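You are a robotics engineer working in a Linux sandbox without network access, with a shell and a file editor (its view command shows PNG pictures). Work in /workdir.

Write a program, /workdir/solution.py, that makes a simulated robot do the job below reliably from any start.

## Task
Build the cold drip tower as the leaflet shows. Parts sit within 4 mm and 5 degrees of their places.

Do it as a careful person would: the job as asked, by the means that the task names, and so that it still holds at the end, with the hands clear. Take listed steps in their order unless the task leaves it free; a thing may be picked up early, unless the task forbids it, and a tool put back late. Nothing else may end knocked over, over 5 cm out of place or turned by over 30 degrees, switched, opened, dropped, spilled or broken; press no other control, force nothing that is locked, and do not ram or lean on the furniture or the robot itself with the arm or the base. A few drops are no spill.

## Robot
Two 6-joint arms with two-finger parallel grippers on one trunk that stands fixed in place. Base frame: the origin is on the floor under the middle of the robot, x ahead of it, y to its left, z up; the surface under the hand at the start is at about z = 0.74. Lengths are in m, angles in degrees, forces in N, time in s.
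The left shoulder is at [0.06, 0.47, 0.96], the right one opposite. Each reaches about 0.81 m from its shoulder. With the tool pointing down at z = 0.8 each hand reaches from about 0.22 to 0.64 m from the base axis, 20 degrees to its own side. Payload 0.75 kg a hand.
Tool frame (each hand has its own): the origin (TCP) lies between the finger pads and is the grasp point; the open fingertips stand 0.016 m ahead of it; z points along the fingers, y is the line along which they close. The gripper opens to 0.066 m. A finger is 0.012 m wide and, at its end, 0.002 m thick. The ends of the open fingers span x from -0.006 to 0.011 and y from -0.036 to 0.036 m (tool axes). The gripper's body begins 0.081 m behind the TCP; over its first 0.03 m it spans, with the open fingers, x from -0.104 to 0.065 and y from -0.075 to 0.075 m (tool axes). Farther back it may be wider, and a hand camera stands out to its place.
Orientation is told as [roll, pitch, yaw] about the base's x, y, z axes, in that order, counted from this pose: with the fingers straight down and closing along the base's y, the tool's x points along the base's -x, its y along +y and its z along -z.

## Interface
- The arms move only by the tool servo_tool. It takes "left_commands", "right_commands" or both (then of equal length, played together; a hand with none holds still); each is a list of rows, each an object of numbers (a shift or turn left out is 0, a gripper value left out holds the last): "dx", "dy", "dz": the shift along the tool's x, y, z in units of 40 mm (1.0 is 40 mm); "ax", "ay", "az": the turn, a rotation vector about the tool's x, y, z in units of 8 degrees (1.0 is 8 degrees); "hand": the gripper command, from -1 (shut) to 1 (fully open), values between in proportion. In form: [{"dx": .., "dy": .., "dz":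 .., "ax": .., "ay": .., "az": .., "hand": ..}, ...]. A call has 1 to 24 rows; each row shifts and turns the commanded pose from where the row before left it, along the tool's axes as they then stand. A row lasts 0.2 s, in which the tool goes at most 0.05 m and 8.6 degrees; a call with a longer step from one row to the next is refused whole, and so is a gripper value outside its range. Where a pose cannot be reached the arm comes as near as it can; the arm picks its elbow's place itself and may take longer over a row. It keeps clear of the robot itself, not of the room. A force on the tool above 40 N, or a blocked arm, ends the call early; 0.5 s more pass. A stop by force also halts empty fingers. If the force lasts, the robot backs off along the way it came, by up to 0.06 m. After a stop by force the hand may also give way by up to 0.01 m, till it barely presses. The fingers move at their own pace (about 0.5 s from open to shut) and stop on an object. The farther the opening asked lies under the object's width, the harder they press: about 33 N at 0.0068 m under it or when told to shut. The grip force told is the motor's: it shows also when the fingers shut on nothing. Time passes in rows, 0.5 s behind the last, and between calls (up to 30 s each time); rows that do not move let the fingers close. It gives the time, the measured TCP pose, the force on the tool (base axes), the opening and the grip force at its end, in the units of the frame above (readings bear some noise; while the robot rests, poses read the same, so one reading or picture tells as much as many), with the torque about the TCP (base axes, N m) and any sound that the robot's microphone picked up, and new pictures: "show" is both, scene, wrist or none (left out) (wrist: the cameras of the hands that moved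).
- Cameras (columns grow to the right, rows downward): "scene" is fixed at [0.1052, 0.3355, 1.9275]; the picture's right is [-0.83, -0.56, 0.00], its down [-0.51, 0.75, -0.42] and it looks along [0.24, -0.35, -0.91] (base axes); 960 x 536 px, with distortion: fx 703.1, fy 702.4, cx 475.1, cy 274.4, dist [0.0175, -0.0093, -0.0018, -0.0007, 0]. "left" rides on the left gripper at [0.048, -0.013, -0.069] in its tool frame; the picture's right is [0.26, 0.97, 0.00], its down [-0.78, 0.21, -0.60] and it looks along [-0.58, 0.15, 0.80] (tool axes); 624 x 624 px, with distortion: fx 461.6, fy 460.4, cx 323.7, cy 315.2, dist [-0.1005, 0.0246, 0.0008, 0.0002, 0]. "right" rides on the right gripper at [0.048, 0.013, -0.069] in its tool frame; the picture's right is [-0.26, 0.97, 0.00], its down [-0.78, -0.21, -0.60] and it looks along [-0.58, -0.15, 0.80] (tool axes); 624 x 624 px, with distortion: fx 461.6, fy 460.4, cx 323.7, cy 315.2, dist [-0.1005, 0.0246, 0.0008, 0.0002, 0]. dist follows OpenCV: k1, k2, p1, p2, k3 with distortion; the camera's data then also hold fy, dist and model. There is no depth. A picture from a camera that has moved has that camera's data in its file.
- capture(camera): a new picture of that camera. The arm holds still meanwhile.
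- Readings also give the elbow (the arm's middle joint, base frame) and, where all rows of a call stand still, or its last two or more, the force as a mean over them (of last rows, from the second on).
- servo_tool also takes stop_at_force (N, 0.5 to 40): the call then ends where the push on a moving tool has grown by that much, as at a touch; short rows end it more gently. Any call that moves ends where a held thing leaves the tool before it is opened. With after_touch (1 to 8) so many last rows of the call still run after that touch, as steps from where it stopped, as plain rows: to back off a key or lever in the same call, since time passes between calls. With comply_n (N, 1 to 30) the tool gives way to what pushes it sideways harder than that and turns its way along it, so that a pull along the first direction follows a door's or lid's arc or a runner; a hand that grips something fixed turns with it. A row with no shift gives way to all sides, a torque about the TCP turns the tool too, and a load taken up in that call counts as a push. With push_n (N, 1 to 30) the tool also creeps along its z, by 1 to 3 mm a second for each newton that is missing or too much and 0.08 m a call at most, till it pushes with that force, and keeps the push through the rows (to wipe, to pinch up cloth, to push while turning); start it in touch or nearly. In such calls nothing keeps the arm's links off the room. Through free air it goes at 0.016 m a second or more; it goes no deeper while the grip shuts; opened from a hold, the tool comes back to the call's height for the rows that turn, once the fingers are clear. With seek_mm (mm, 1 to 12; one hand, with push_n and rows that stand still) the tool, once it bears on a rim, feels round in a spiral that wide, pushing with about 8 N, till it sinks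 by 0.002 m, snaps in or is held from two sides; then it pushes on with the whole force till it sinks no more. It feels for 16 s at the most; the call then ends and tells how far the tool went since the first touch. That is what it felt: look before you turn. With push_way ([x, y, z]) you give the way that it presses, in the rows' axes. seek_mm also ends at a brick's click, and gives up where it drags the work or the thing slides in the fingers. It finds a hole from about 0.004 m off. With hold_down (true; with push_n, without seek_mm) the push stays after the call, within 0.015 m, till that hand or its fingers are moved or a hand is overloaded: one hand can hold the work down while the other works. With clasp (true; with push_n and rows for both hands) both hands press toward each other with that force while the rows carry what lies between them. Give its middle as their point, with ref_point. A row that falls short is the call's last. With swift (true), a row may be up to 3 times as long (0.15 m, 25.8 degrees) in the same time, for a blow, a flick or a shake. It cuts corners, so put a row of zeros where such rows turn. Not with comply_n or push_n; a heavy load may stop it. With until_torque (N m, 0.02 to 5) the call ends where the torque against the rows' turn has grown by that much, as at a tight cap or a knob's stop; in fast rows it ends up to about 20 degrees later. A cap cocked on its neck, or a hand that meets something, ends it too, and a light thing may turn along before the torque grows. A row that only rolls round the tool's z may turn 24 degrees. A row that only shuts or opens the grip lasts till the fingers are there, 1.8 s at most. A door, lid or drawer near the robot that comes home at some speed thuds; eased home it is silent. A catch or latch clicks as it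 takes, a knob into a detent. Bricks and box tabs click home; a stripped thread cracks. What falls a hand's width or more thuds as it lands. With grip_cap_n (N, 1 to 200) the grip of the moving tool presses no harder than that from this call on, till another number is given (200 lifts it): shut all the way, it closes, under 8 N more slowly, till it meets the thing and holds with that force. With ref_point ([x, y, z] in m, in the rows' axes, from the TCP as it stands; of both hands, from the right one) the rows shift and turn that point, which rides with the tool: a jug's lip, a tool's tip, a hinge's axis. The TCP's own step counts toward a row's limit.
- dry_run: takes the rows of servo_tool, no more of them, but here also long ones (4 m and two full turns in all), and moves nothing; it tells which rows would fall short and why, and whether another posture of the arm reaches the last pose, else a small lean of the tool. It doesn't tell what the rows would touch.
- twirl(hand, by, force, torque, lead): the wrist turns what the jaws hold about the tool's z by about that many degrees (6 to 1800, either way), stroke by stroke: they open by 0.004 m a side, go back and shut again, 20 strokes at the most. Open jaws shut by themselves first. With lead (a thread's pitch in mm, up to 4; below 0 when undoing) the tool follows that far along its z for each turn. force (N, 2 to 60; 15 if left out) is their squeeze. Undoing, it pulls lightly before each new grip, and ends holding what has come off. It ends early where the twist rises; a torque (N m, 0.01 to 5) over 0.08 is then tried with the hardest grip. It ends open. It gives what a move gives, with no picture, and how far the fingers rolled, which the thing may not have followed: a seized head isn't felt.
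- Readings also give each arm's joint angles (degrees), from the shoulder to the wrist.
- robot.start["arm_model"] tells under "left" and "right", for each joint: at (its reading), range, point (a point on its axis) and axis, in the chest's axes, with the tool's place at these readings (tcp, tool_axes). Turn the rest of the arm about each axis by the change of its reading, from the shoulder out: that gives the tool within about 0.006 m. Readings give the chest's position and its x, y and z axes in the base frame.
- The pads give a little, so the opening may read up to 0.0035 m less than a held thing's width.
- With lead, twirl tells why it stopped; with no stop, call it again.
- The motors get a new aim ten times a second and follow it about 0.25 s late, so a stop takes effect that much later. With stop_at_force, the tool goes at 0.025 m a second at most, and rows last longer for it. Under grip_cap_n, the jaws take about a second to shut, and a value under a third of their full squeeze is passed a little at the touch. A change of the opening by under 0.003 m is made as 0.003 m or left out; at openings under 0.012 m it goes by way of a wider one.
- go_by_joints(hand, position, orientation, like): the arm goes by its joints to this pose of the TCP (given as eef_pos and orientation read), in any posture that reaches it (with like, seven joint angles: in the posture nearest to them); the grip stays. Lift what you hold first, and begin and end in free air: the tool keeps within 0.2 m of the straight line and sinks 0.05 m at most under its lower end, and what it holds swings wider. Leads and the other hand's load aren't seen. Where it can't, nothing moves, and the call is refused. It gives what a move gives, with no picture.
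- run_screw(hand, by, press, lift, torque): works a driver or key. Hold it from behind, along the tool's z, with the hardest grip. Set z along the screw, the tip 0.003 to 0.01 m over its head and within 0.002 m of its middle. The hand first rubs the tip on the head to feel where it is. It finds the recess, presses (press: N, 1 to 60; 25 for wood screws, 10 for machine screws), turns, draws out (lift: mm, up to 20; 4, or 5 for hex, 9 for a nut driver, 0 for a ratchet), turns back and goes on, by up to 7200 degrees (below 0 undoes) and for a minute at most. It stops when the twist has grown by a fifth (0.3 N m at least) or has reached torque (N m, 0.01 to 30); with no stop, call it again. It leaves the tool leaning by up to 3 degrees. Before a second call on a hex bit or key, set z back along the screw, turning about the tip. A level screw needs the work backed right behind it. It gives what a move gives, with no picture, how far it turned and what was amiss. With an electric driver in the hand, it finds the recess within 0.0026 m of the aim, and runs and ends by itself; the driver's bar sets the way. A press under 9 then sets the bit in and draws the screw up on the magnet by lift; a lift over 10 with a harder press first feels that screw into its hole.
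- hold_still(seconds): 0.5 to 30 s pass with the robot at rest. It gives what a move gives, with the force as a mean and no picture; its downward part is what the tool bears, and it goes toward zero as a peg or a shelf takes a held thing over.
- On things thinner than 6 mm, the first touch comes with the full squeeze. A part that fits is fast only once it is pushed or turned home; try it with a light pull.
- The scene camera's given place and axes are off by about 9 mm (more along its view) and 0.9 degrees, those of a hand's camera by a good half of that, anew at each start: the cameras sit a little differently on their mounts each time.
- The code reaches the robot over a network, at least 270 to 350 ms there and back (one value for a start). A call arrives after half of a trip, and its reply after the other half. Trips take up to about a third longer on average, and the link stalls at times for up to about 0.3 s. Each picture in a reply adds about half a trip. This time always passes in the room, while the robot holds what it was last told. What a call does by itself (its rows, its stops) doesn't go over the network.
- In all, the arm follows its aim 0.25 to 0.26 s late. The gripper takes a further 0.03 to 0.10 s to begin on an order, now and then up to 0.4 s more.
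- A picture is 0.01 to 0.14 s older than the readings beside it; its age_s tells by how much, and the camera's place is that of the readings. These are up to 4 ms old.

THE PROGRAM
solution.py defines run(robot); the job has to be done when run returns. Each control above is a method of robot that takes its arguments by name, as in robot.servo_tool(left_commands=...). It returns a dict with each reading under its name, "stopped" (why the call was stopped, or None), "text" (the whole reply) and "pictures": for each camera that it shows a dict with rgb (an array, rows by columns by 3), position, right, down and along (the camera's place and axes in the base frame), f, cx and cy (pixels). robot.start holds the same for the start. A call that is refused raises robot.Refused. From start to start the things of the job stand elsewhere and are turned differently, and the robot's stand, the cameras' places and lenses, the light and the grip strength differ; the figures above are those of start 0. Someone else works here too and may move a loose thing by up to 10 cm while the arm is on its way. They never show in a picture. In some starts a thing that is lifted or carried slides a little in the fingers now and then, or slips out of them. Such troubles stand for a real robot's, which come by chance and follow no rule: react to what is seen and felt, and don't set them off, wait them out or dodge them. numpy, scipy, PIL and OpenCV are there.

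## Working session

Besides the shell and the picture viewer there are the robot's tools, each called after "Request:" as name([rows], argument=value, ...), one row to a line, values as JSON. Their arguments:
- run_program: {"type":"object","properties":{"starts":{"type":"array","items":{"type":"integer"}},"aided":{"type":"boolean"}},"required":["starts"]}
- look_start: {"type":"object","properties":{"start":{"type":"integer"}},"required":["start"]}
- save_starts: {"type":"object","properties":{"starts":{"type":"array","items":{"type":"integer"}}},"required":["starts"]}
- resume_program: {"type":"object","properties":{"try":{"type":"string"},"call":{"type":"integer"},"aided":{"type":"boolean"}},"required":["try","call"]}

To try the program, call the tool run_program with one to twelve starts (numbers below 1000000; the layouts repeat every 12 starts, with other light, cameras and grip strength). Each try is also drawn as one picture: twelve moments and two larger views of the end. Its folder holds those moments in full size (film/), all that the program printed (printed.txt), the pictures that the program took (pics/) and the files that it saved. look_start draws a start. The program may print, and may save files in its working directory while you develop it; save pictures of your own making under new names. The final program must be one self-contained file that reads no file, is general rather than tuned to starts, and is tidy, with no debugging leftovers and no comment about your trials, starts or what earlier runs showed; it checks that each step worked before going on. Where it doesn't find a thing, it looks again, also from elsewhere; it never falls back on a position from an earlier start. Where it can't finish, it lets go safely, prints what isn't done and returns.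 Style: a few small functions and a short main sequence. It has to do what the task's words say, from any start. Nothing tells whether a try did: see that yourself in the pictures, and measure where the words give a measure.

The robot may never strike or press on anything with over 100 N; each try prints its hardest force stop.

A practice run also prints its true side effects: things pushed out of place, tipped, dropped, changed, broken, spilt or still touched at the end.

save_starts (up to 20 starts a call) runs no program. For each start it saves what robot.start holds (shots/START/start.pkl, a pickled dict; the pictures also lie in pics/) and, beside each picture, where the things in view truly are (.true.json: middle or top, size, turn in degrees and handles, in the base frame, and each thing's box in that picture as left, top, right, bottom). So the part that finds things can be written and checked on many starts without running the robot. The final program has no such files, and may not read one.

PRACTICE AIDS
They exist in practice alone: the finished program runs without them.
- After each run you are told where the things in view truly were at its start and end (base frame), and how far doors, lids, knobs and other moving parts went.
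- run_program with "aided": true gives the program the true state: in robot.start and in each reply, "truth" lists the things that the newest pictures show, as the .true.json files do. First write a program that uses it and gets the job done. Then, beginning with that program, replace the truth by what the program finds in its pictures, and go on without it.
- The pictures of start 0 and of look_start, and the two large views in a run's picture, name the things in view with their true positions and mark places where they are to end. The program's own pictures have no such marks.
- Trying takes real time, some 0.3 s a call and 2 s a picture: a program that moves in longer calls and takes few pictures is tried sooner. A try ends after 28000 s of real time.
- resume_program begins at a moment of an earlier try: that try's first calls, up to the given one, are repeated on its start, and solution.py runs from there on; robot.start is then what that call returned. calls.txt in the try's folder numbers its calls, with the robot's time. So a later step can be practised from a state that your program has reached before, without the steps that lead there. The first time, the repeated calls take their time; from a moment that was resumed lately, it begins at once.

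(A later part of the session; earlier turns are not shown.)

```bash
cd /workdir; cat src/10_kin.py src/20_shapes.py
```

```text
"""Builds the cold drip tower.

Each hand first calibrates its joints and its camera on the tower's base. Every part is then found by
fitting its outline to the hand's pictures, measured again in the fingers, set down and checked.
Lengths are in mm, angles in degrees, poses are 4 x 4 matrices in the base frame.
"""
import functools
import itertools

import cv2
import numpy as np
from scipy.optimize import least_squares
from scipy.spatial.transform import Rotation

TABLE = 740.0
X, Y, Z = 0, 1, 2
SIDES = ("right", "left")
SHOULDER = {"right": np.array([60.0, -470, 960]), "left": np.array([60.0, 470, 960])}
OPEN = 66.0


class Trouble(Exception):
    """A step that did not work."""


# ---------------------------------------------------------------- poses and kinematics

def shift(x=0.0, y=0.0, z=0.0):
    T = np.eye(4)
    T[:3, 3] = x, y, z
    return T


def spin(axis, angle):
    T, (i, j) = np.eye(4), ((1, 2), (2, 0), (0, 1))[axis]
    T[i, i] = T[j, j] = np.cos(np.radians(angle))
    T[j, i] = np.sin(np.radians(angle))
    T[i, j] = -T[j, i]
    return T


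def twist(v):
    """The pose made of a shift and a rotation vector."""
    T = shift(*v[:3])
    T[:3, :3] = cv2.Rodrigues(np.radians(np.array(v[3:], float)))[0]
    return T


def untwist(T):
    return np.r_[T[:3, 3], Rotation.from_matrix(T[:3, :3]).as_rotvec(degrees=True)]


def inv(T):
    return np.linalg.inv(T)


def norm(v):
    return np.linalg.norm(v, axis=-1)


def first(option):
    return option[0]


def carried(T, points):
    return np.asarray(points) @ T[:3, :3].T + T[:3, 3]


def bearing(v):
    return np.degrees(np.arctan2(v[1], v[0]))


def lean(T):
    return np.degrees(np.arccos(np.clip(T[2, 2], -1, 1)))


def upright(T, height):
    """The pose stood level at this height."""
    return shift(T[0, 3], T[1, 3], height) @ spin(Z, bearing(T[:, 0]))


def tool_pose(point, heading, tilt, roll=0.0):
    """The tool at a point, tilted from straight down toward a heading."""
    return shift(*point) @ spin(Z, heading) @ spin(Y, 180 - tilt) @ spin(Z, roll)


def links(side, q):
    """Frames of the shoulder, elbow, wrist and tool."""
    shoulder = shift(*SHOULDER[side]) @ spin(Z, q[0]) @ spin(Y, q[1])
    elbow = shoulder @ shift(59.55, 0, 300) @ spin(Y, q[2])
    wrist = elbow @ shift(z=300) @ spin(Z, q[3]) @ spin(Y, q[4])
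    return shoulder, elbow, wrist, wrist @ spin(Z, q[5]) @ shift(z=200)


def forward(side, q):
    return links(side, q)[3]


def inverse(side, T):
    """Joint angles for a tool pose, with the wrist bent downward."""
    wrist = T[:3, 3] - 200 * T[:3, 2] - SHOULDER[side]
    out, far = np.hypot(*wrist[:2]), norm(wrist)
    upper = np.arctan2(out, wrist[2]) - np.arccos(min(1.0, (305.85**2 + far**2 - 300**2) / (611.7 * far)))
    fore = np.degrees(np.arctan2(out - 305.85 * np.sin(upper), wrist[2] - 305.85 * np.cos(upper)))
    waist, shoulder = bearing(wrist), np.degrees(upper) - 11.227
    R = (spin(Y, -fore) @ spin(Z, -waist) @ T)[:3, :3]
    return np.array([waist, shoulder, fore - shoulder, bearing(R[:, 2]), lean(R), bearing([-R[2, 0], R[2, 1]])])


def slack(q):
    """Degrees to the nearest joint limit or singular posture."""
    return min((q - [-100, -60, 22, -158, 10, -158]).min(), ([100, 66, 168, 158, 118, 158] - q).min())


def stride(side, a, b):
    """Roughly how far the hand's parts move between two postures."""
    return norm(forward(side, a)[:3, 3] - forward(side, b)[:3, 3]) + 1.5 * abs(a - b).max()


def gravity(side, q):
    """Torque of the arm's weight on each joint, in N m."""
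    shoulder, elbow, wrist, tool = links(side, q)
    masses = [(0.8, carried(shoulder, [42, 0, 210])), (0.6, carried(elbow, [0, 0, 150])),
              (0.9, carried(tool, [-12, 0, -110]))]
    joints = [(shoulder, Y, 0), (elbow, Y, 1), (elbow, Z, 2), (wrist, Y, 2)]
    torque = [sum(-0.0098 * kg * np.cross(T[:3, axis], at - T[:3, 3])[2] for kg, at in masses[borne:])
              for T, axis, borne in joints]
    return np.r_[0, torque, 0]


# ---------------------------------------------------------------- the parts' shapes

WOOD, WALNUT, BRASS, BLACK, WHITE, GLASS = (np.log(np.array(rgb) + 12.0) for rgb in (
    (190, 160, 100), (85, 52, 36), (140, 98, 20), (28, 27, 22), (170, 160, 140), (140, 135, 95)))
FAR = 60.0
CORNERS = [64.0 * np.array([np.cos(a), np.sin(a), 0]) for a in np.radians([0, 120, 240])]


class Shape:
    """The edges that a part shows and the tubes that it fills; the origin is the middle of its underside."""

    def __init__(self, tubes, turns=False):
        self.tubes = np.array(tubes, float)  # x, y, inner radius, outer radius, bottom, top, opaque
        self.turns, self.height = turns, self.tubes[:, 5].max()
        self.radius = (norm(self.tubes[:, :2]) + self.tubes[:, 3]).max()
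        self.surface = np.vstack([fan(0, 360, 6 + int(outer / 3)) * outer + [x, y, z]
                                  for x, y, _, outer, bottom, top, _ in self.tubes
                                  for z in np.linspace(bottom, top, int((top - bottom) / 20) + 2)])
        self.rims, self.cones = [], []

    def rim(self, points, outward, before, after, colours, sharp):
        """A level edge between two faces, whose slopes are given as (outward, up) parts of their normals."""
        faces = [outward * n[0] + [0, 0, n[1]] for n in (before, after)]
        rest = np.tile(np.r_[colours[0], colours[1], sharp], (len(points), 1))
        self.rims.append(np.hstack([points, np.cross([0, 0, 1], outward), *faces, rest]))
        return self

    def lathe(self, profile, at=(0, 0, 0)):
        """A turned body. Profile rows: radius, height, colour from there on, and 1 for a sharp edge, 0 for an
        edge seen only in outline, None for one not to be trusted."""
        steps = np.diff([row[:2] for row in profile], axis=0)
        normals = steps[:, ::-1] * [1, -1] / norm(steps)[:, None]
        for i, (r, z, colour, sharp) in enumerate(profile[:-1]):
            if abs(steps[i][1]) > 3 and normals[i][0] > 0.3:
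                self.cones.append((np.array(at, float), (r, z), profile[i + 1][:2], normals[i], colour))
            if i and sharp is not None:
                outward = fan(0, 360, int(np.clip(1.7 * r, 12, 110)))
                self.rim(outward * r + [0, 0, z] + at, outward, normals[i - 1], normals[i],
                         (profile[i - 1][2], colour), sharp)
        return self

    def edges(self, eye):
        """Rows of point, tangent and contrast (left against right) of the edges that face the eye."""
        rims = np.vstack(self.rims)
        sight = eye - rims[:, :3]
        facing = [(sight * rims[:, k:k + 3]).sum(1) / norm(sight) for k in (6, 9)]
        right, left = (np.where(f[:, None] > 0, rims[:, k:k + 3], WOOD) for f, k in zip(facing, (12, 15)))
        shown = (facing[0] * facing[1] < 0) | ((np.minimum(*facing) > 0.1) & (rims[:, 18] > 0))
        found = [np.hstack([rims[:, :6], left - right])[shown]]
        for at, low, high, normal, colour in self.cones:
            e = eye - at
            cosine = (low[0] - normal[1] / normal[0] * (e[2] - low[1])) / np.hypot(*e[:2])
            count = max(2, int((high[1] - low[1]) / 3))
            for sign in (-1, 1) if abs(cosine) < 0.97 else ():
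                outward = spin(Z, bearing(e) + sign * np.degrees(np.arccos(cosine)))[:3, 0]
                a, b = (at + outward * r + [0, 0, z] for r, z in (low, high))
                points = a + np.outer((np.arange(count) + 0.7) / (count + 0.4), b - a)
                found.append(np.c_[points, np.tile(np.r_[sign * (b - a) / norm(b - a), colour - WOOD], (count, 1))])
        return np.vstack(found)

    def gap(self, points, radii):
        """The least distance to these balls, up to FAR."""
        near = np.maximum(norm(points[:, :2]) - self.radius, points[:, 2] - self.height) - radii < FAR
        if not near.any():
            return FAR
        x, y, inner, outer, bottom, top, _ = self.tubes.T
        out, z = np.hypot(points[near, :1] - x, points[near, 1:2] - y), points[near, 2:]
        side, over = np.maximum(out - outer, inner - out).clip(0), np.maximum(bottom - z, z - top).clip(0)
        return min(FAR, (np.hypot(side, over) - radii[near, None]).min())


def fan(start, end, count):
    angles = np.radians(start + (end - start) * (np.arange(count) + 0.5) / count)
    return np.c_[np.cos(angles), np.sin(angles), 0 * angles]


def base_shape():
    shape = Shape([(0, 0, 0, 83, 2, 19, 1), (0, 0, 39, 43, 21, 26, 1)] +
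                  [(*c[:2], 0, 5, 21, 33, 1) for c in CORNERS], turns=True)
    shape.lathe([(83.1, 2, BRASS, None), (83.1, 8, WALNUT, 1), (83.1, 18.9, WALNUT, 0), (81.2, 21, WALNUT, 0),
                 (43.1, 21, BRASS, None), (43.1, 28.1, BRASS, 1), (41.5, 28.1, BRASS, None), (38.9, 25.8, WALNUT, 1),
                 (38.9, 21, WALNUT, None)])
    for corner in CORNERS:
        shape.lathe([(4.9, 21, BRASS, None), (4.9, 31.5, BRASS, 0), (3, 35.3, BRASS, 0), (0, 35.3, BRASS, None)], corner)
    return shape


def shelf_shape():
    shape = Shape([(0, 0, 24, 40, 0, 12, 1)] + [(*c[:2] * share, 0, 15, 0, 12, 1) for c in CORNERS for share in (0.61, 0.69)] +
                  [(*c[:2], 5.5, 15, 0, 12, 1) for c in CORNERS], turns=True)
    arcs = [(0, 40, fan(24, 96, 15)), (CORNERS[0], 15, fan(-90, 90, 14)),
            (0, -24, fan(0, 120, 14)), (CORNERS[0], -5.4, fan(0, 360, 14))]
    runs = [(at + r * out, out) for at, r, out in arcs]
    runs += [(np.outer(np.linspace(40, 63, 8), [1, 0, 0]) + 15 * out, out) for out in
             (np.tile([0, side, 0], (8, 1)) for side in (-1, 1))]
    for (points, outward), angle in itertools.product(runs, (0, 120, 240)):
        R = spin(Z, angle)[:3, :3].T
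        shape.rim(points @ R + [0, 0, 12], outward @ R, (1, 0), (0, 1), (WALNUT - 0.5, WALNUT), 1)
        shape.rim(points @ R, outward @ R, (0, -1), (1, 0), (WALNUT, WALNUT - 0.5), 0)
    return shape


def finger(opening, sign, back):
    """The four corners of a finger's section, so far behind its tip (tool axes)."""
    inner, outer = opening / 2 + 0.099 * back, opening / 2 + 1.9 + 0.44 * back
    return np.array([(x, sign * y, 16 - back) for x, y in (
        (-1.2 - 0.356 * back, inner), (8.9 + 0.284 * back, inner),
        (8.7 + 0.2 * back, outer), (-1.2 - 0.356 * back, outer))])


def dotted(a, b, spacing, contrast):
    """Edge rows along a straight line."""
    length = norm(b - a)
    return [np.r_[a + (b - a) * t / length, (b - a) / length, contrast] for t in np.arange(0.5, length - 0.3, spacing)]


class Fingers(Shape):
    """The outline of the open fingers' ends (tool axes)."""

    def edges(self, eye):
        found = []
        for sign in (-1, 1):
            corners = np.vstack([finger(OPEN, sign, back) for back in (0, 30)])
            sight = corners - eye
            hull = cv2.convexHull(np.float32(sight[:, :2] / sight[:, 2:]), returnPoints=False)[:, 0]
            for i, j in zip(hull, np.roll(hull, 1)):
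                found += dotted(corners[i], corners[j], 1, BLACK - WOOD) if min(i, j) < 4 else []
        return np.array(found)


class Leaflet(Shape):
    """The leaflet leans back from the middle of its lower edge; the wall may be right behind it."""

    def edges(self, eye):
        corners = np.array([(80, 210, 145), (0, 210, 3), (0, -210, 3), (80, -210, 145)], float)
        return np.vstack([dotted(a, b, 6, WHITE - WOOD) for a, b in zip(corners, corners[1:])])

    def gap(self, points, radii):
        x, y, z = points.T
        wedge = np.max([0.49 * z - 0.87 * x, abs(y) - 210, z - 265], axis=0)
        return min(FAR, (np.minimum(wedge, 195 - x) - radii).min())


SHAPES = {
    "fingers": Fingers([(0, 0, 0, 0, 0, 0, 0)]),
    "leaflet": Leaflet([(0, 0, 0, 0, 0, 0, 0)]),
    "base": base_shape(),
    "board": Shape([(0, 0, 0, 34, -12, 0, 0), (0, 0, 0, 5, 0, 11, 0)]),
    "shelf": shelf_shape(),
    "hub": Shape([(0, 0, 24, 40, 0, 12, 1)]).lathe(
        [(24, 0, WALNUT, None), (40, 0, WALNUT, 0), (40, 12, WALNUT, 0), (24, 12, WALNUT, 0), (24, 0, WALNUT, 0),
         (40, 0, WALNUT, None)]),
    "pillar": Shape([(0, 0, 0, 11, 0, 100, 1), (0, 0, 0, 5, 100, 124, 1)]).lathe(
        [(0, 0, BRASS, None), (10.8, 0, BRASS, 0), (10.8, 16, WALNUT, 1), (10.8, 100, WALNUT, 0),
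         (4.9, 100, BRASS, None), (4.9, 122.5, BRASS, 0), (2.7, 126, BRASS, 0), (0, 126, BRASS, None)]),
    "carafe": Shape([(0, 0, 0, 38, 0, 50, 0), (0, 0, 0, 32, 50, 58, 0), (0, 0, 25, 26.3, 65, 82, 1)]).lathe(
        [(35, 0, GLASS, None), (37.6, 3, GLASS, 0), (37.6, 46, GLASS, 0), (25.8, 61, GLASS, None),
         (26.2, 65.2, BLACK, 1), (26.2, 81.7, BLACK, 0), (0, 81.7, BLACK, None)]),
    "chamber": Shape([(0, 0, 0, 21, 0, 11, 1), (0, 0, 0, 29, 11, 13.7, 1), (0, 0, 26, 28.5, 13, 76, 0),
                      (0, 0, 28.5, 29.5, 69, 76, 1)]).lathe(
        [(0, 0, BLACK, None), (21.2, 0, BLACK, 0), (21.2, 11, BLACK, None), (29, 11, BLACK, 0), (29, 13.7, BLACK, 0),
         (28.2, 13.7, GLASS, None), (28.2, 69.2, BLACK, None), (29.5, 69.2, BLACK, 1), (29.5, 76, BLACK, 0),
         (0, 76, BLACK, None)]),
    "filter": Shape([(0, 0, 0, 24, 0, 4, 1), (0, 0, 0, 3, 4, 50, 1), (0, 0, 0, 7, 50, 66, 1)]).lathe(
        [(0, 0, WHITE, None), (24, 0, WHITE, 0), (24, 4, WHITE, 1), (3, 4, WHITE, None), (3, 50, WHITE, None),
         (7, 50, WHITE, 0), (7, 65, WHITE, 0), (5, 67, WHITE, 0), (0, 67, WHITE, None)]),
    "flask": Shape([(0, 0, 0, 22, 0, 11, 1), (0, 0, 0, 29, 11, 13, 1), (0, 0, 0, 44, 22, 62, 0),
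                    (0, 0, 26.5, 27.5, 76, 89, 1)]).lathe(
        [(0, 0, BRASS, None), (22.2, 0, BRASS, 0), (22.2, 11, BRASS, None), (29, 11, BRASS, 0), (29, 13, GLASS, None),
         (43.9, 31, GLASS, 0), (43.9, 55, GLASS, 0), (26.5, 74, GLASS, None), (27.5, 76.3, BRASS, 1),
         (27.5, 88.3, BRASS, 0), (0, 88.3, BRASS, None)]),
    "lid": Shape([(0, 0, 0, 21.5, 0, 8, 1), (0, 0, 0, 29, 8, 14, 1), (0, 0, 0, 9, 14, 30, 1)]).lathe(
        [(0, 0, WALNUT, None), (21.5, 0, WALNUT, 0), (21.5, 7.8, WALNUT, None), (29, 7.8, WALNUT, 0),
         (29, 13.6, WALNUT, 0), (27, 15.8, WALNUT, 0), (9, 15.8, BRASS, None), (9, 29, BRASS, 0), (6.7, 31, BRASS, 0),
         (0, 31, BRASS, None)]),
}


class Part:
    def __init__(self, name, pose):
        self.name, self.shape, self.pose = name, SHAPES[name], pose

    def at(self, pose):
        return Part(self.name, pose)

    @property
    def middle(self):
        return carried(self.pose, [0, 0, self.shape.height / 2])

    @property
    def surface(self):
        return carried(self.pose, self.shape.surface)

    def local(self, points):
        return (points - self.pose[:3, 3]) @ self.pose[:3, :3]

    def hides(self, points, eye, margin):
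        """Which points the part hides from the eye; margin grows it."""
        points, eye = self.local(points)[:, None], self.local(eye)
        x, y, inner, outer, bottom, top, _ = self.shape.tubes[self.shape.tubes[:, 6] > 0].T
        ray = eye - points
        ends = (np.array([bottom - margin, top + margin])[:, None] - points[..., 2]) / (ray[..., 2] + 1e-9)
        enter, leave = np.maximum(ends.min(0), 0), np.minimum(ends.max(0), 1)
        start, flat = points[..., :2] - np.c_[x, y], ray[..., :2]
        nearest = np.clip(-(start * flat).sum(-1) / ((flat * flat).sum(-1) + 1e-9), enter, leave)
        least, *most = (norm(start + t[..., None] * flat) for t in (nearest, enter, leave))
        return ((enter < leave) & (least < outer + margin) & (np.maximum(*most) > inner - margin)).any(1)

    def gap(self, points, radii=0):
        return self.shape.gap(self.local(points), np.zeros(len(points)) + radii)
```

```bash
cd /workdir; cat src/30_vision.py src/40_arm.py src/50_calibration.py src/60_room.py
```

```text
# ---------------------------------------------------------------- pictures

def camera_pose(picture):
    T = shift(*np.array(picture["position"]) * 1000)
    T[:3, :3] = np.array([picture["right"], picture["down"], picture["along"]]).T
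    return twist(untwist(T))


class View:
    """A picture of a hand's camera, with the arm's readings at that time."""

    def __init__(self, arm, picture):
        self.arm, self.reading, self.opening = arm, arm.reading, arm.opening
        self.focal, self.centre = np.array([picture["f"], picture["fy"]]), np.array([picture["cx"], picture["cy"]])
        self.lens = picture["dist"]
        self.image = cv2.GaussianBlur(picture["rgb"].astype(np.float32), (0, 0), 0.8)
        self.maps = None
        self.locate()

    def locate(self):
        """Takes the camera's pose from the arm's calibration, and masks the fingers."""
        self.hand = forward(self.arm.side, self.arm.true_joints(self.reading))
        self.camera = self.hand @ self.arm.mount
        self.free = np.zeros(self.image[::2, ::2].shape[:2], np.uint8)
        self.free[3:-3, 3:-3] = 1
        for sign in (-1, 1):
            corners = np.vstack([finger(self.opening, sign, back) for back in (0, 20, 40, 55, 68)])
            hull = cv2.convexHull((self.project(carried(self.hand, corners)) / 2 + 0.5).astype(np.int32))
            cv2.fillConvexPoly(self.free, hull, 0)
            cv2.polylines(self.free, [hull], True, 0, 6)

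    def project(self, points):
        local = (points - self.camera[:3, 3]) @ self.camera[:3, :3]
        x, y = (local[..., i] / np.maximum(local[..., 2], 1.0) for i in (0, 1))
        k1, k2, p1, p2, k3 = self.lens
        r2 = np.minimum(x * x + y * y, 1.5)
        gain = 1 + r2 * (k1 + r2 * (k2 + r2 * k3))
        return np.stack([x * gain + 2 * p1 * x * y + p2 * (r2 + 2 * x * x),
                         y * gain + 2 * p2 * x * y + p1 * (r2 + 2 * y * y)], -1) * self.focal + self.centre

    def index(self, pixels):
        """Where the pixels lie in the flattened maps, which have half the picture's size."""
        rows, columns = self.free.shape
        return (np.clip(pixels[..., 1] / 2 + 0.5, 0, rows - 1).astype(int) * columns +
                np.clip(pixels[..., 0] / 2 + 0.5, 0, columns - 1).astype(int))

    def shows(self, points):
        return self.free.ravel()[self.index(self.project(points))] > 0

    def normals(self, edges):
        """Pixels of edge rows, and the picture's directions to their left."""
        pixels = self.project(edges[:, :3])
        along = self.project(edges[:, :3] + 0.1 * edges[:, 3:6]) - pixels
        return pixels, along[:, ::-1] * [1, -1] / (norm(along)[:, None] + 1e-9)

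    def visible(self, parts, others=()):
        """The edge rows of these parts that nothing hides."""
        eye, found = self.camera[:3, 3], []
        for part in parts:
            edges = part.shape.edges(part.local(eye))
            edges[:, :3], edges[:, 3:6] = carried(part.pose, edges[:, :3]), edges[:, 3:6] @ part.pose[:3, :3].T
            sight = np.linspace(eye, part.middle, 25)
            for other in (*parts, *others):
                if other.gap(sight, max(part.shape.radius, part.shape.height / 2)) < 25:
                    edges = edges[~other.hides(edges[:, :3], eye, 1.5 if other in others else -0.6)]
            found.append(edges)
        return np.vstack(found)

    def seek(self, edges, reach):
        """For each edge row: its normal, how far off the picture's edge lies along that, and a weight."""
        pixels, normal = self.normals(edges)
        steps = np.arange(-reach - 1.5, reach + 1.6, 0.5)
        line = pixels[:, None] + steps[:, None] * normal[:, None]
        profile = sum(cv2.remap(self.image, (line + side * normal[:, None, ::-1] * [1, -1]).astype(np.float32),
                                None, cv2.INTER_LINEAR, borderMode=cv2.BORDER_REPLICATE) for side in (-1.5, 0, 1.5)) / 3
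        slope = profile[:, 2:] - profile[:, :-2]
        strength, steps = norm(slope), steps[2:-2]
        relative = (slope / (profile[:, 1:-1] + 12))[:, 1:-1]
        agree = (relative * edges[:, None, 6:]).sum(-1) / (norm(relative) * norm(edges[:, None, 6:]) + 1e-9)
        agree = np.where(norm(edges[:, None, 6:]) > 0.05, np.clip(0.7 + 0.6 * agree, 0.3, 1), 0.9)
        before, here, after = strength[:, :-2], strength[:, 1:-1], strength[:, 2:]
        merit = ((here >= before) & (here > after)) * agree * np.sqrt(here) * np.exp(-0.8 * (steps / reach)**2)
        best = np.arange(len(edges)), merit.argmax(1)
        offset = steps[best[1]] + 0.25 * (before - after)[best] / np.minimum((before - 2 * here + after)[best], -1e-6)
        return normal, offset, (merit[best] > 0) * agree[best] * np.clip((here[best] - 1.5) / 6, 0, 1)

    def response(self, edges, motions):
        """How well the edges match for each displacement of their pixels, and the share of them in view."""
        if self.maps is None:
            self.maps = self.edge_maps()
        pixels, normal = self.normals(edges)
        turn = np.round(np.arctan2(normal[:, 1], normal[:, 0]) * 8 / np.pi).astype(int)
        blue = edges[:, 8]
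        layer = np.where(abs(blue) > 0.25, (turn + 8 * (blue < 0)) % 16, 16 + turn % 8)
        where = self.index(pixels + motions)
        free = self.free.ravel()[where]
        return (self.maps[layer, where] * free).mean(-1) / 255, free.mean(-1)

    def edge_maps(self):
        """Edge strength in 16 directions of rising blue, then in 8 directions of any change of colour."""
        image = np.log(cv2.GaussianBlur(self.image, (0, 0), 0.8) + 12)
        dx, dy = (cv2.Sobel(image, -1, *order) / 8 for order in ((1, 0), (0, 1)))
        maps = np.zeros((24, self.free.size), np.uint8)
        for k, (c, s, _) in enumerate(fan(-11.25, 168.75, 8).astype(np.float32)):
            across, along = c * dx + s * dy, abs(c * dy - s * dx)
            layers = {k: across[..., 2] - along[..., 2], k + 8: -across[..., 2] - along[..., 2],
                      k + 16: (abs(across) - along).max(-1)}
            for layer, value in layers.items():
                value = cv2.dilate(np.clip(value * 5000 - 30, 0, 255).astype(np.uint8), np.ones((3, 3)))
                maps[layer] = cv2.GaussianBlur(value, (0, 0), 1)[::2, ::2].ravel()
        return maps


def pixel_rates(view, points, frame):
    """How the points' pixels move per mm and degree of a twist in this frame."""
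    axes = frame[:3, :3].T[:, None]
    motions = np.vstack([axes + 0 * points, np.cross(np.radians(axes), points - frame[:3, 3])])
    return (view.project(points + 0.01 * motions) - view.project(points)) * 100


def fit(views, parts, frame, spread, others=(), reaches=(8, 5, 3, 2, 2), start=np.zeros(6)):
    """Moves the parts as one until their edges lie on the pictures'; spread is the doubt along and about the frame's
    axes. Gives the motion, the share of the edges that match, and the count of edges in view."""
    state, prior = np.array(start, float), 1 / np.array(spread, float)**2
    for reach in reaches:
        pose = frame @ twist(state)
        moved = [part.at(pose @ inv(frame) @ part.pose) for part in parts]
        rates, offsets, weights = [np.zeros((0, 6))], [[]], [[]]
        for view in views:
            edges = view.visible(moved, others)
            edges = edges[view.shows(edges[:, :3])]
            if len(edges):
                normal, offset, weight = view.seek(edges, reach)
                rates.append((pixel_rates(view, edges[:, :3], pose) * normal).sum(-1).T)
                offsets.append(offset)
                weights.append(weight)
        rates, offsets, weights = np.vstack(rates), np.concatenate(offsets), np.concatenate(weights)
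        step = np.zeros(6)
        for _ in range(6):
            trust = weights / (1 + ((offsets - rates @ step) / (0.25 * reach))**2)
            step = np.linalg.solve(rates.T * trust @ rates + np.diag(prior), rates.T @ (trust * offsets) - prior * state)
        state = untwist(twist(state) @ twist(step))
    match = (weights * (abs(offsets - rates @ step) < 1.2)).sum() / max(len(weights), 1)
    return frame @ twist(state) @ inv(frame), match, len(weights)


def grid(**spans):
    """All twists within (half range, step) along x, y, z and about u, v, w."""
    axes = [np.arange(-(half // step), half // step + 1) * step for half, step in (spans.get(a, (0, 1)) for a in "xyzuvw")]
    return np.stack(np.meshgrid(*axes), -1).reshape(-1, 6).astype(float)


def scan(views, parts, frame, twists, others=(), most=110):
    """The best of these small twists by a rough score of the parts' outline, and that score."""
    total, seen = np.zeros(len(twists)), np.zeros(len(twists))
    for view in views:
        edges = view.visible(parts, others)
        edges = edges[::len(edges) // most + 1]
        if len(edges):
            score, share = view.response(edges, np.tensordot(twists, pixel_rates(view, edges[:, :3], frame), 1))
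            total, seen = total + score, seen + share
    scores = total / (seen + 0.25)
    return twists[scores.argmax()], scores.max()


def best_turn(views, part, others=()):
    """A three-cornered part turned about its axis to where it fits best."""
    turned = [part.at(part.pose @ spin(Z, angle)) for angle in np.arange(-60, 60, 3)]
    return max(turned, key=lambda p: scan(views, [p], p.pose, grid(w=(1, 1)), others, 400)[1])


def facing(views, part):
    return [view for view in views if view.shows(np.vstack([part.middle, part.surface])).mean() > 0.3]


def search(views, name, rests, places, others, count):
    """The likeliest parts of a kind that lie in one of these poses near one of these places, each with its match."""
    tile, peaks, found = grid(x=(24, 3), y=(24, 3)), [], []
    for (x, y), rest in itertools.product(places, rests):
        part = Part("hub" if name == "shelf" else name, shift(x, y) @ rest)
        best, score = scan(facing(views, part), [part], shift(x, y), tile, others, 70)
        peaks.append((score, Part(name, twist(best) @ part.pose)))
    for _, part in sorted(peaks, key=first, reverse=True):
        if len(found) < count and all(norm(part.middle - other.middle) > 11 for _, other in found):
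            part = best_turn(facing(views, part), part, others) if part.shape.turns else part
            found.append(refine(views, part, others))
    return found


def refine(views, part, others, spread=(4, 4, 0.01, 0.01, 0.01, 4)):
    """The match of a part, and the part where it matches best."""
    move, match, count = fit(facing(views, part), [part], shift(*part.middle), spread, others, (5, 3, 2))
    return match * count / (count + 20), part.at(move @ part.pose)


# ---------------------------------------------------------------- the arms

DOWN = np.diag([-1.0, 1, -1])
SAG = np.array([0, 0.165, 0.155, 0.9, 0.45, 0])  # degrees that a joint gives per N m
FRICTION = np.array([0.27, 0.2, 0.43, 0.13, 0.13, 0.3])  # degrees that it trails its command
FRICTION_GROWTH = np.array([0, 0.078, 0, 0, 0, 0])


class Arm:
    """Moves one arm in true joint angles, making up for its zero errors, sag and friction."""

    def __init__(self, robot, side):
        self.robot, self.side = robot, side
        self.zero, self.flex, self.bias = np.zeros(6), np.zeros(6), np.zeros(6)
        self.note(robot.start)
        self.mount = self.drawn_mount = inv(forward(side, self.reading)) @ camera_pose(robot.start["pictures"][side])
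        self.command = self.load = self.way_out = None

    def note(self, reply):
        T = shift(*np.array(reply[self.side + "_eef_pos"]) * 1000)
        T[:3, :3] = Rotation.from_euler("xyz", reply[self.side + "_orientation"], degrees=True).as_matrix() @ DOWN
        self.reading, self.opening = inverse(self.side, T), reply[self.side + "_opening"] * 1000

    def call(self, control, **arguments):
        """Runs one of the robot's controls and sees that it went through and that the load is still held."""
        try:
            reply = control(**arguments)
        except self.robot.Refused as refusal:
            self.command = None
            raise Trouble(f"the {self.side} arm refused: {refusal}") from None
        self.note(reply)
        amiss = reply["stopped"] or ("out of reach" in reply["text"] and "out of reach")
        if amiss:
            self.command = self.reading if "now the measured one" in reply["text"] else None
        if self.load and self.opening < 4:
            lost, self.load = self.load, None
            raise Trouble(f"the {lost.name} has slipped out of the {self.side} hand")
        if amiss:
            raise Trouble(f"the {self.side} arm stopped: {amiss}")

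    def true_joints(self, reading):
        return reading + self.zero + self.flex * gravity(self.side, reading)

    @property
    def joints(self):
        return self.true_joints(self.reading)

    @property
    def pose(self):
        return forward(self.side, self.joints)

    def order(self, q, way):
        """The command that brings the joints to q when they move in these directions."""
        load = gravity(self.side, q)
        return q - self.zero - (self.flex + SAG) * load - self.bias + way * (FRICTION + FRICTION_GROWTH * abs(load))

    def jump(self, q):
        """Goes by the joints through free air; this also makes the commanded pose known."""
        command = self.order(q, 0)
        T, sign = forward(self.side, command), 1 if self.side == "right" else -1
        self.call(self.robot.go_by_joints, hand=self.side, position=(T[:3, 3] / 1000).tolist(),
                  orientation=Rotation.from_matrix(T[:3, :3] @ DOWN).as_euler("xyz", degrees=True).tolist(),
                  like=(np.insert(command, 2, 0) * [sign, 1, 1, 1, sign, 1, sign]).tolist())
        self.command = command

    def send(self, rows):
        for start in range(0, len(rows), 24):
            self.call(self.robot.servo_tool, **{self.side + "_commands": rows[start:start + 24]})

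    def follow(self, path):
        """Runs through these joint angles, one row each."""
        if min(map(slack, path)) < min(-4, slack(self.joints) - 1):
            raise Trouble(f"the {self.side} arm can't reach there")
        if self.command is None:
            self.jump(self.joints)
        rows, last = [], self.joints
        for q in path:
            way = np.clip((q - last) / 0.06, -1, 1)
            last, command = q, self.order(q, way)
            step = untwist(inv(forward(self.side, self.command)) @ forward(self.side, command))
            count = int(max(norm(step[:3]) / 45, norm(step[3:]) / 8)) + 1
            poses = [forward(self.side, c) for c in np.linspace(self.command, command, count + 1)]
            rows += [dict(zip(("dx", "dy", "dz", "ax", "ay", "az"), (untwist(inv(a) @ b) / np.repeat([40, 8], 3)).tolist()))
                     for a, b in zip(poses, poses[1:])]
            self.command = command
        self.send(rows)
        return way

    def line(self, goal, step=8.0):
        """Moves the tool straight to a pose."""
        start = self.pose
        change = untwist(inv(start) @ goal)
        count = int(max(norm(change[:3]) / step, norm(change[3:]) / 3)) + 1
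        path = [inverse(self.side, start @ twist(change * t)) for t in np.linspace(0, 1, count + 1)[1:]]
        return self.follow(path)

    def sweep(self, goal, step=25.0):
        """Moves the joints evenly to these angles."""
        start = self.joints
        far = norm(forward(self.side, goal)[:3, 3] - self.pose[:3, 3])
        count = int(max(far / step, abs(goal - start).max() / 5)) + 2
        ease = np.linspace(0, 1, count + 1)[1:]
        way = self.follow([start + (goal - start) * t for t in ease])
        self.learn(goal, way * (abs(goal - start) > 2), 0.4)

    def learn(self, goal, moved, gain):
        self.bias += gain * abs(moved) * np.clip(self.joints - goal, -0.8, 0.8)

    def settle(self, goal, point=(0, 0, 0), within=0.7, tries=8):
        """Corrects until a point that rides with the tool lies where the goal pose puts it."""
        for _ in range(tries):
            error = carried(goal, point) - carried(self.pose, point)
            if norm(error * [1, 1, 0.6]) < within:
                break
            q = inverse(self.side, goal)
            self.learn(q, self.follow([q]), 0.35)
        return norm(carried(goal, point) - carried(self.pose, point))

    def grip(self, opening):
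        if abs(opening - self.opening) > 3:
            self.send([{"hand": opening / 33 - 1}])

    def look(self):
        picture = self.robot.capture(camera=self.side)["pictures"][self.side]
        self.reading = inverse(self.side, camera_pose(picture) @ inv(self.drawn_mount))
        return View(self, picture)


# ---------------------------------------------------------------- calibration

FLEX = np.array([0, 0, 0.01, 0.35, 0.12, 0])  # degrees per N m that the readings miss


def measure_mount(arm, views):
    """Finds the camera's place on the hand from the fingers' outline."""
    fingers, tool = [Part("fingers", np.eye(4))], np.eye(4)
    for view in views:
        view.camera, view.free[3:-3, 3:-3] = arm.drawn_mount, 1
    start, _ = scan(views, fingers, tool, grid(x=(14, 0.8), y=(14, 0.8), z=(14, 2)))
    move, match, _ = fit(views, fingers, tool, [6, 6, 6, 0.3, 0.3, 0.3], reaches=(12, 8, 5, 3, 2, 2), start=start)
    arm.mount = arm.rough_mount = inv(move) @ arm.drawn_mount
    for view in views:
        view.locate()
    if match < 0.5:
        raise Trouble(f"the {arm.side} camera does not show the fingers")


def sight_base(view, base):
    """The base in the camera's axes as one picture shows it, or None."""
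    start, _ = scan([view], [base], base.pose, grid(x=(50, 2.5), y=(50, 2.5), z=(18, 6)))
    move, _, _ = fit([view], [base], base.pose, [30, 30, 30, 4, 4, 1], reaches=(10, 7, 4), start=start)
    base = best_turn([view], base.at(move @ base.pose))
    move, match, count = fit([view], [base], base.pose, [10, 10, 10, 3, 3, 5])
    return inv(view.camera) @ move @ base.pose if match > 0.5 and count > 200 else None


def solve_calibration(arms, sightings, base):
    """Sets the arms' errors so that all (view, base in camera axes) pairs agree. Gives the base and the misfit."""
    doubt = np.tile(np.r_[1.5, 1.5, 1.5, 1.5, 2, 3, 0.01, 0.03, 0.05, 0.2, 0.1, 0.01, [0.25] * 6], len(arms))

    def errors(x):
        for arm, own in zip(arms, (x[3:] * doubt).reshape(-1, 18)):
            arm.zero, arm.flex, arm.mount = own[:6], FLEX + own[6:12], twist(own[12:]) @ arm.rough_mount
        found, misfit = base @ shift(*x[:2]) @ spin(Z, x[2]), []
        for view, seen in sightings:
            arm = view.arm
            error = inv(found) @ forward(arm.side, arm.true_joints(view.reading)) @ arm.mount @ seen
            error = error @ spin(Z, -120 * np.round(bearing(error[:, 0]) / 120))
            misfit.append(untwist(error) / [0.3, 0.3, 0.4, 0.2, 0.2, 0.25])
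        return np.r_[np.ravel(misfit), x[3:], x[:3] / 15]

    x = least_squares(errors, np.zeros(3 + len(doubt)), loss="soft_l1", f_scale=2, max_nfev=25).x
    misfit = errors(x)[:6 * len(sightings)].reshape(-1, 6)
    return base @ shift(*x[:2]) @ spin(Z, x[2]), norm(misfit)


# ---------------------------------------------------------------- finding ways and grasps

BACK = 65  # how far short of a part the hand looks at it
RISE = 35  # how far a part is lifted straight up
# Per part: the grasp's distance from its axis, the fingertips' height, the depth between them, the width there.
GRIPS = {"carafe": (0, 65, 10, 52.5), "pillar": (0, 76, 12, 22), "shelf": (50, 2.5, 6, 30), "chamber": (0, 64, 9, 59),
         "filter": (0, 55, 6, 14), "flask": (0, 75.5, 7, 55), "lid": (0, 18.5, 6, 18)}


def box(*spans):
    return list(itertools.product(*(np.linspace(low, high, int((high - low) / 17) + 2) for low, high in spans)))


@functools.cache
def hand_balls(opening):
    """Centres and radii of balls that cover the hand (tool axes)."""
    fingers = [np.linspace(*finger(opening, sign, back)[i:i + 2], 4)
               for sign in (-1, 1) for back in (0, 6, 13, 21, 30, 40, 50, 60, 68) for i in (0, 2)]
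    body = (box((-22, 22), (opening / 2 + 7, opening / 2 + 30), (-78, -54)) + box((-22, 32), (0, 75), (-102, -78)) +
            box((-25, 25), (0, 25), (-140, -105)) + box((-104, -50), (0, 22), (-132, -100)) +
            box((42, 66), (0, 23), (-90, -65)))
    body = np.unique(np.vstack([body, np.array(body) * [1, -1, 1]]), axis=0)
    wrist = np.linspace([0, 0, -150], [0, 0, -200], 3)
    return np.vstack([*fingers, body, wrist]), np.repeat([0, 4, 42], [4 * len(fingers), len(body), len(wrist)])


def grasps(name):
    """Tool poses in the part's axes, each with its cost."""
    out, tips, depth, _ = GRIPS[name]
    for tilt, heading in itertools.product((-10, 0, 10, 20, 30, 38, 46, 54, 62, 70), (0, 180) if out else (0,)):
        height = tips + depth * np.cos(np.radians(tilt)) + 5.6 * abs(np.sin(np.radians(tilt)))
        yield tool_pose((out, 0, height), heading, tilt) @ shift(-3.3, 0, depth - 16), (tilt - 8)**2 / 50


def approach_opening(name):
    return min(OPEN, GRIPS[name][3] + 17)


def release_opening(name):
    return min(OPEN, GRIPS[name][3] + 10)


def shortened(way, clear):
    """The stops of a way after its start, without those that can be skipped."""
    if len(way) == 1:
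        return []
    far = next((i for i in range(len(way) - 1, 1, -1) if clear(way[0], way[i])), 1)
    return [way[far]] + shortened(way[far:], clear)


class Room:
    """What stands on the table, and how the arms get about in it."""

    def __init__(self):
        self.tower, self.loose, self.fixtures = [], [], []
        self.near_corner, self.far_corner = np.full(2, np.inf), np.full(2, -np.inf)  # of where parts have stood
        self.dice = np.random.default_rng(0)

    def parts(self, but=()):
        return [part for part in self.tower + self.loose + self.fixtures if part not in but]

    def furniture_gaps(self, points, radii):
        """Gaps to the table, or to what may stand on its unknown stretches, and to the robot's stand."""
        x, y, z = points.T
        known = (y > self.near_corner[1] - 130) & (y < self.far_corner[1] + 180)
        gaps = z - np.where(known, TABLE - 8, 890), np.hypot((x - 180).clip(0), (z - 855).clip(0)) - 8
        return [min(FAR, (gap - radii).min()) for gap in gaps]

    def gaps(self, arm, q, opening, load=None):
        """The gap between the arm in this posture and each thing."""
        _, elbow, wrist, tool = links(arm.side, q)
        centres, radii = hand_balls(round(opening))
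        points = [carried(tool, centres), np.linspace(elbow[:3, 3], wrist[:3, 3], 8)]
        points = np.vstack(points + ([carried(tool, load.surface)] if load else []))
        radii = np.r_[radii, [45] * 8, np.zeros(len(points) - len(radii) - 8)]
        return np.array(self.furniture_gaps(points, radii) + [part.gap(points, radii) for part in self.parts()])

    def route(self, arm, goal):
        """Postures by which the arm gets to the goal clear of everything. Ways grow at random from both ends until
        two meet; the longer that takes, the less room they need."""
        def state(q):
            tool = forward(arm.side, q)
            return tool[:3, 3], self.gaps(arm, q, arm.opening, arm.load), lean(tool @ arm.load.pose) if arm.load else 0

        def free(q):
            here, gaps, tipped = state(q)
            need = np.min([room - 2 + 0.2 * care * norm(here - end) for end, room, _ in ends], axis=0)
            return (gaps >= np.minimum(need, 12 + 36 * care)).all() and tipped < max(end[2] for end in ends) + 25 - 15 * care

        def clear(a, b):
            path = np.linspace(a, b, int(stride(arm.side, a, b) / 12) + 2)
            return all(free(q) for start in (4, 0, 2, 6, 1, 3, 5, 7) for q in path[start::8])

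        ends, own, other = (state(arm.joints), state(goal)), [[arm.joints]], [[goal]]
        for attempt in range(1500):
            care, spread = 0.995**attempt, min(attempt, 50)
            way = own[int(len(own) * self.dice.random()**2)]
            step = shift(*self.dice.normal([0, 0, 50], [spread, spread, 40]) * self.dice.uniform(0.3, 1.5))
            bend = twist(np.r_[0, 0, 0, self.dice.normal(0, [0.02, 0.12, 0.2]) * spread])
            via = inverse(arm.side, step @ forward(arm.side, way[-1]) @ bend) if attempt else way[-1]
            if not attempt or slack(via) > 0 and clear(way[-1], via):
                own.append(way + [via])
                back = min(other, key=lambda way: stride(arm.side, way[-1], via))
                if clear(via, back[-1]):
                    return shortened((own[-1] + back[::-1])[::-1 if attempt % 2 else 1], clear)
            own, other = other, own
        raise Trouble(f"no free way for the {arm.side} arm")

    def viewpoints(self, arm, target, distances, tilts, turns=(0, -20, 20, -40, 40), rolls=(0,)):
        """Free postures in which the hand's camera has the target just beyond the fingertips."""
        heading = bearing(target - SHOULDER[arm.side])
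        for tilt, turn, distance, roll in itertools.product(tilts, turns, distances, rolls):
            tool = tool_pose((0, 0, 0), heading + turn, tilt, roll)
            q = inverse(arm.side, shift(*(target - carried(tool @ arm.mount @ spin(X, 11), [0, 0, distance]))) @ tool)
            if slack(q) > 5 and self.gaps(arm, q, OPEN).min() > 25:
                yield q

    def reach(self, arm, part, grasp, opening, rise):
        """The cost of this grasp on the part, and the part with its axes turned to the best side for it."""
        options, best = [], (np.inf, part)
        for turn in range(0, 360, 120 if part.shape.turns else 15):
            turned = part.at(part.pose @ spin(Z, turn))
            tool = turned.pose @ grasp
            if slack(inverse(arm.side, tool)) > 0:
                poses = tool, tool @ shift(z=-BACK / 2), tool @ shift(z=-BACK), shift(z=rise) @ tool
                path = np.array([inverse(arm.side, T) for T in poses])
                least = min(map(slack, path))
                if least > 0 and np.ptp(path, axis=0).max() < 40:
                    options.append((max(0, 16 - least) + 0.04 * abs(path[0, [3, 5]]).sum(), turned, path))
        for cost, turned, path in sorted(options, key=first):
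            if cost < best[0]:
                gaps = np.min([self.gaps(arm, q, opening) for q in path], axis=0)
                cost += ((15 - gaps).clip(0)**2).sum() / 5 if gaps.min() > 2 else np.inf
                best = min(best, (cost, turned), key=first)
        return best

    def spots(self, name, sides, shun=0):
        """Free places on the table for a part; first come those handy for these arms and beyond shun from the tower."""
        rated, chosen = [], []
        lanes = [np.arange(low, high, 20) for low, high in zip(self.near_corner, self.far_corner)]
        for x, y, turn in itertools.product(*lanes, (0, 30, 60, 90) if SHAPES[name].turns else (0,)):
            spot = Part(name, shift(x, y, TABLE) @ spin(Z, turn))
            points, far = spot.surface, max(norm(SHOULDER[side][:2] - [x, y]) for side in sides)
            if far < 680 and (points[:, :2] > np.maximum(self.near_corner, [230, -np.inf])).all() and \
                    points[:, 1].max() < self.far_corner[1]:
                gap = min(part.gap(points) for part in self.parts())
                if gap > 10:
                    rated.append((abs(far - 470) - 2.5 * gap + 5 * max(0, shun - norm(self.tower[0].local(points)).min()), spot))
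        for _, spot in sorted(rated, key=first):
            if len(chosen) < 6 and all(norm(spot.middle - other.middle) > 35 for other in chosen):
                chosen.append(spot)
        return chosen
```

```bash
cd /workdir; cat dev/spy.py dev/lib.py dev/t9.py dev/t8.py dev/show.py; ls runs/011_start15 runs/011_start15/film
```

```text
import pickle, time, traceback, sys, os
np.set_printoptions(linewidth=200, suppress=True, precision=1)
TRACE = open('trace.txt', 'w', buffering=1); T0 = time.time()
def log(*a): print('[%d %ds c%ds]' % (len(SPY.calls), time.time() - T0, time.process_time()), *a, file=TRACE)
class Spy:
    def __init__(s, robot):
        s.robot, s.start, s.Refused, s.calls, s.last = robot, robot.start, robot.Refused, [], robot.start
    def __getattr__(s, name):
        def call(**kw):
            r = getattr(s.robot, name)(**kw)
            s.calls.append((name, kw, {k: v for k, v in r.items() if k not in ('pictures', 'text')}))
            odd = [l for l in r['text'].split('\n') if l.strip() and 'joints allow' not in l and not l.startswith(('left_', 'right_', 'chest', 'time'))]
            if name != 'capture' and (r.get('stopped') or any(w in r['text'] for w in ('short', 'sound', 'heard', 'thud', 'click', 'reach'))): log('!!', name, r.get('stopped'), odd[:6])
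            s.last = r
            return r
        return call
VIEWS = []
def wrap(owner, name, after=None, before=None):
    f = getattr(owner, name) if not isinstance(owner, dict) else owner[name]
    def g(*a, **k):
        if before: before(*a, **k)
        r = f(*a, **k)
        if after: after(r, *a, **k)
        return r
    if isinstance(owner, dict): owner[name] = g
    else: setattr(owner, name, g)
def looked(v, self):
    r = SPY.last; p = dict(r['pictures'][self.side])
    p['rgb'] = cv2.imencode('.png', p['rgb'])[1]
    VIEWS.append(dict(side=self.side, pic=p, reading=v.reading, opening=v.opening, truth=r.get('truth'), call=len(SPY.calls), tag=sys._getframe(2).f_code.co_name,
                      cal=(self.zero.copy(), self.flex.copy(), self.mount.copy(), self.drawn_mount.copy()), measures=[]))
    v.number = len(VIEWS) - 1
wrap(Arm, 'look', looked)
def measured(r, self, view, parts, frame, twists, spread, others):
    who = sys._getframe(2).f_code.co_name; pack = lambda L: [(p.name, p.pose.copy()) for p in L]
    VIEWS[view.number]['measures'].append(dict(who=who, parts=pack(parts), frame=frame, twists=twists if len(twists) < 9 else twists[[0, -1]], spread=spread, others=pack(others), result=r))
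    log('  view', view.number, who, parts[-1].name, untwist(inv(frame) @ r[0] @ frame), 'match %.2f n %d' % r[1:])
wrap(Builder, 'measure', measured)
def where(p): return '%s %s' % (p.name, p.pose[:3, 3].round())
wrap(Builder, 'plan', lambda r, *a: log('PLAN', r[0].side, 'tilt %.0f' % (180 - lean(r[1])), where(r[2]), 'hd %.0f' % bearing(-(r[2].pose @ r[1])[:, 0]), '->', where(r[3]), 'hd %.0f' % bearing(-(r[3].pose @ r[1])[:, 0]), 'final' if r[4] else 'RELAY'))
wrap(Builder, 'lower', lambda r, self, arm, goal, depth: log('  lowered', r, untwist(inv(goal.pose) @ arm.pose @ arm.load.pose), 'F', SPY.calls[-2][2].get(arm.side + '_force')))
wrap(Builder, 'find_loose', lambda r, self, *a: log('FOUND missing', r, '; '.join(map(where, self.tower[:1] + self.fixtures[:1] + self.loose))))
wrap(Arm, 'settle', lambda r, self, *a, **k: log('    settled %.1f' % r) if r > 1.5 else None)
wrap(Builder, 'find_at_seat', lambda r, *a: log('AT SEAT', r))
wrap(Builder, 'free_hand', None, lambda *a: log('FREE HAND'))
wrap(Arm, 'grip', lambda r, self, o: log('    grip %.1f force %s' % (self.opening, SPY.last[self.side + '_finger_force'])) if o == 0 else None)
wrap(globals(), 'solve_calibration', lambda r, arms, *a: log('CAL', r[1], [(x.zero, x.mount[:3, 3]) for x in arms]))
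_init = Trouble.__init__
def _trouble(self, *a): log('TROUBLE', *a); _init(self, *a)
Trouble.__init__ = _trouble
_run = run
def run(robot):
    global SPY
    SPY = Spy(robot)
    try: _run(SPY)
    except Exception: log(traceback.format_exc()); print(traceback.format_exc()[-400:])
    finally:
        log('END'); pickle.dump((VIEWS, SPY.calls), open('log.pkl', 'wb'))
"""offline helpers: load logs as View objects"""
import sys, pickle, glob
sys.path.insert(0,'/workdir/dev')
import core
from core import *
from mont import mont
class FakeArm:
    def __init__(s, side, cal):
        s.side=side; s.zero,s.flex,s.mount,s.drawn_mount=[np.array(c) for c in cal[:4]]
    true_joints=Arm.true_joints
def load(run):
    V,calls=pickle.load(open(glob.glob(f'/workdir/runs/{run}/log.pkl')[0],'rb'))[:2]
    arms={}; out=[]
    for i,d in enumerate(V):
        arm=FakeArm(d['side'],d['cal']); arms[d['side']]=arm
        arm.reading,arm.opening=d['reading'],d['opening']
        p=dict(d['pic']); p['rgb']=cv2.imdecode(p['rgb'],1)
        v=View(arm,p); v.rgb=p['rgb']; v.tag=d.get('tag'); v.truth=d['truth']; v.number=i; v.d=d
        out.append(v)
    return arms,out,calls
def truth(views):
    T={}
    for v in views:
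        for t in v.truth or []:
            if 'centre' not in t or 'yaw' not in t: continue
            c=np.array(t['centre'])*1000
            L=T.setdefault(t['name'],[])
            if not any(norm(c-o[0])<20 for o in L): L.append((c,t['yaw'],t))
    return T
def draw(v,parts=(),scale=1,others=(),rot=True,crop=None,mask=False,col=(0,255,0)):
    im=cv2.resize(v.rgb[...,::-1],None,fx=scale,fy=scale,interpolation=cv2.INTER_CUBIC)
    if mask: im=(im*(0.6+0.4*cv2.resize(v.free,None,fx=scale,fy=scale,interpolation=cv2.INTER_NEAREST))[...,None]).astype(np.uint8)
    for part in parts:
        e=v.visible([part],[p for p in list(parts)+list(others) if p is not part])
        e=e[v.shows(e[:,:3])]
        for p in (v.project(e[:,:3])+.5)*scale-.5:
            cv2.circle(im,(int(p[0]*16),int(p[1]*16)),12,col,-1,cv2.LINE_AA,4)
    if crop is not None:
        c=((v.project(np.array(crop[0],float))+.5)*scale).astype(int); h=int(crop[1]*scale)
        im=cv2.copyMakeBorder(im,h,h,h,h,0); c=np.clip(c,0,624*scale).astype(int); im=im[c[1]:c[1]+2*h,c[0]:c[0]+2*h]
    im=np.ascontiguousarray(im[::-1,::-1] if rot else im)
    cv2.putText(im,f'{getattr(v,"number","")} {getattr(v,"tag","") or ""}',(3,14),0,.5,(0,255,255),1,cv2.LINE_AA)
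    return im
np.set_printoptions(linewidth=200,suppress=True,precision=2)
NAMES={'glass carafe':'carafe','water flask':'flask','flask lid':'lid','white filter':'filter','grounds chamber':'chamber','walnut shelf':'shelf','walnut pillar':'pillar','tower base':'base','base':'base'}
def loadcal(run):
    arms,V,calls=load(run); cal,b=pickle.load(open('/workdir/v/cal.pkl','rb'))[run]
    for s,a in arms.items(): a.zero,a.flex,a.mount=cal[s]
    for v in V: v.locate()
    T=truth(V); c,yaw,_=T['tower base'][0]; D=b@inv(shift(c[0],c[1],740)@spin(Z,yaw+90))
    P=[]
    for name,L in T.items():
        if name in NAMES:
            for c,yaw,t in L:
                p=shift(c[0],c[1],t['foot_top_z'][0]*1000)@spin(Z,yaw+90)@shift(-16*(name=='walnut shelf'))
                P.append(Part(NAMES[name],D@p))
    return V,P

def measured(v,scale=1,crop=None,**k):
    parts=[];others=[]
    for m in v.d['measures']:
        parts+=[Part(n,m['result'][0]@p) for n,p in m['parts']]
    return draw(v,parts,scale,crop=crop,**k)
from lib import *
arms,V,calls=load(sys.argv[1])
seen={}
for v in V:
    for t in v.truth or []:
        if 'centre' in t:
            k=(t['name'],tuple(t['centre']))
            if k not in seen:
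                seen[k]=1; print(v.number,{a:b for a,b in t.items() if a not in('box',)})
from lib import *
arms,V,calls=load(sys.argv[1])
for i in range(int(sys.argv[2]),int(sys.argv[3])):
    n,kw,r=calls[i]
    if n=='capture': print(i+1,'capture'); continue
    side='right' if 'right_commands' in kw or kw.get('hand')=='right' else 'left'
    rows=kw.get(side+'_commands',[])
    tot=np.sum([[x.get(k,0) for k in ('dx','dy','dz','ax','ay','az')] for x in rows],0)*np.repeat([40,8],3) if rows else ''
    print(i+1,side[0],len(rows),tot,np.array(r[side+'_eef_pos'])*1000,r[side+'_force'],np.array(r[side+'_joint angles']),'%.1f'%r['time'],r['stopped'] or '')
from lib import *
run=sys.argv[1]; ids=[int(a) for a in sys.argv[2].split(',')]; plain=len(sys.argv)>3
arms,V,calls=load(run)
mont([draw(V[i]) if plain else measured(V[i]) for i in ids],'/workdir/v/a.png',min(3,len(ids)) if len(ids)!=4 else 2)
runs/011_start15:
calls.txt
film
film.png
log.pkl
pics
printed.txt
solution.py
trace.txt

runs/011_start15/film:
00_0s.png
01_47s.png
02_90s.png
03_192s.png
04_266s.png
05_369s.png
06_515s.png
07_714s.png
08_955s.png
09_1210s.png
10_1426s.png
11_1605s.png
```

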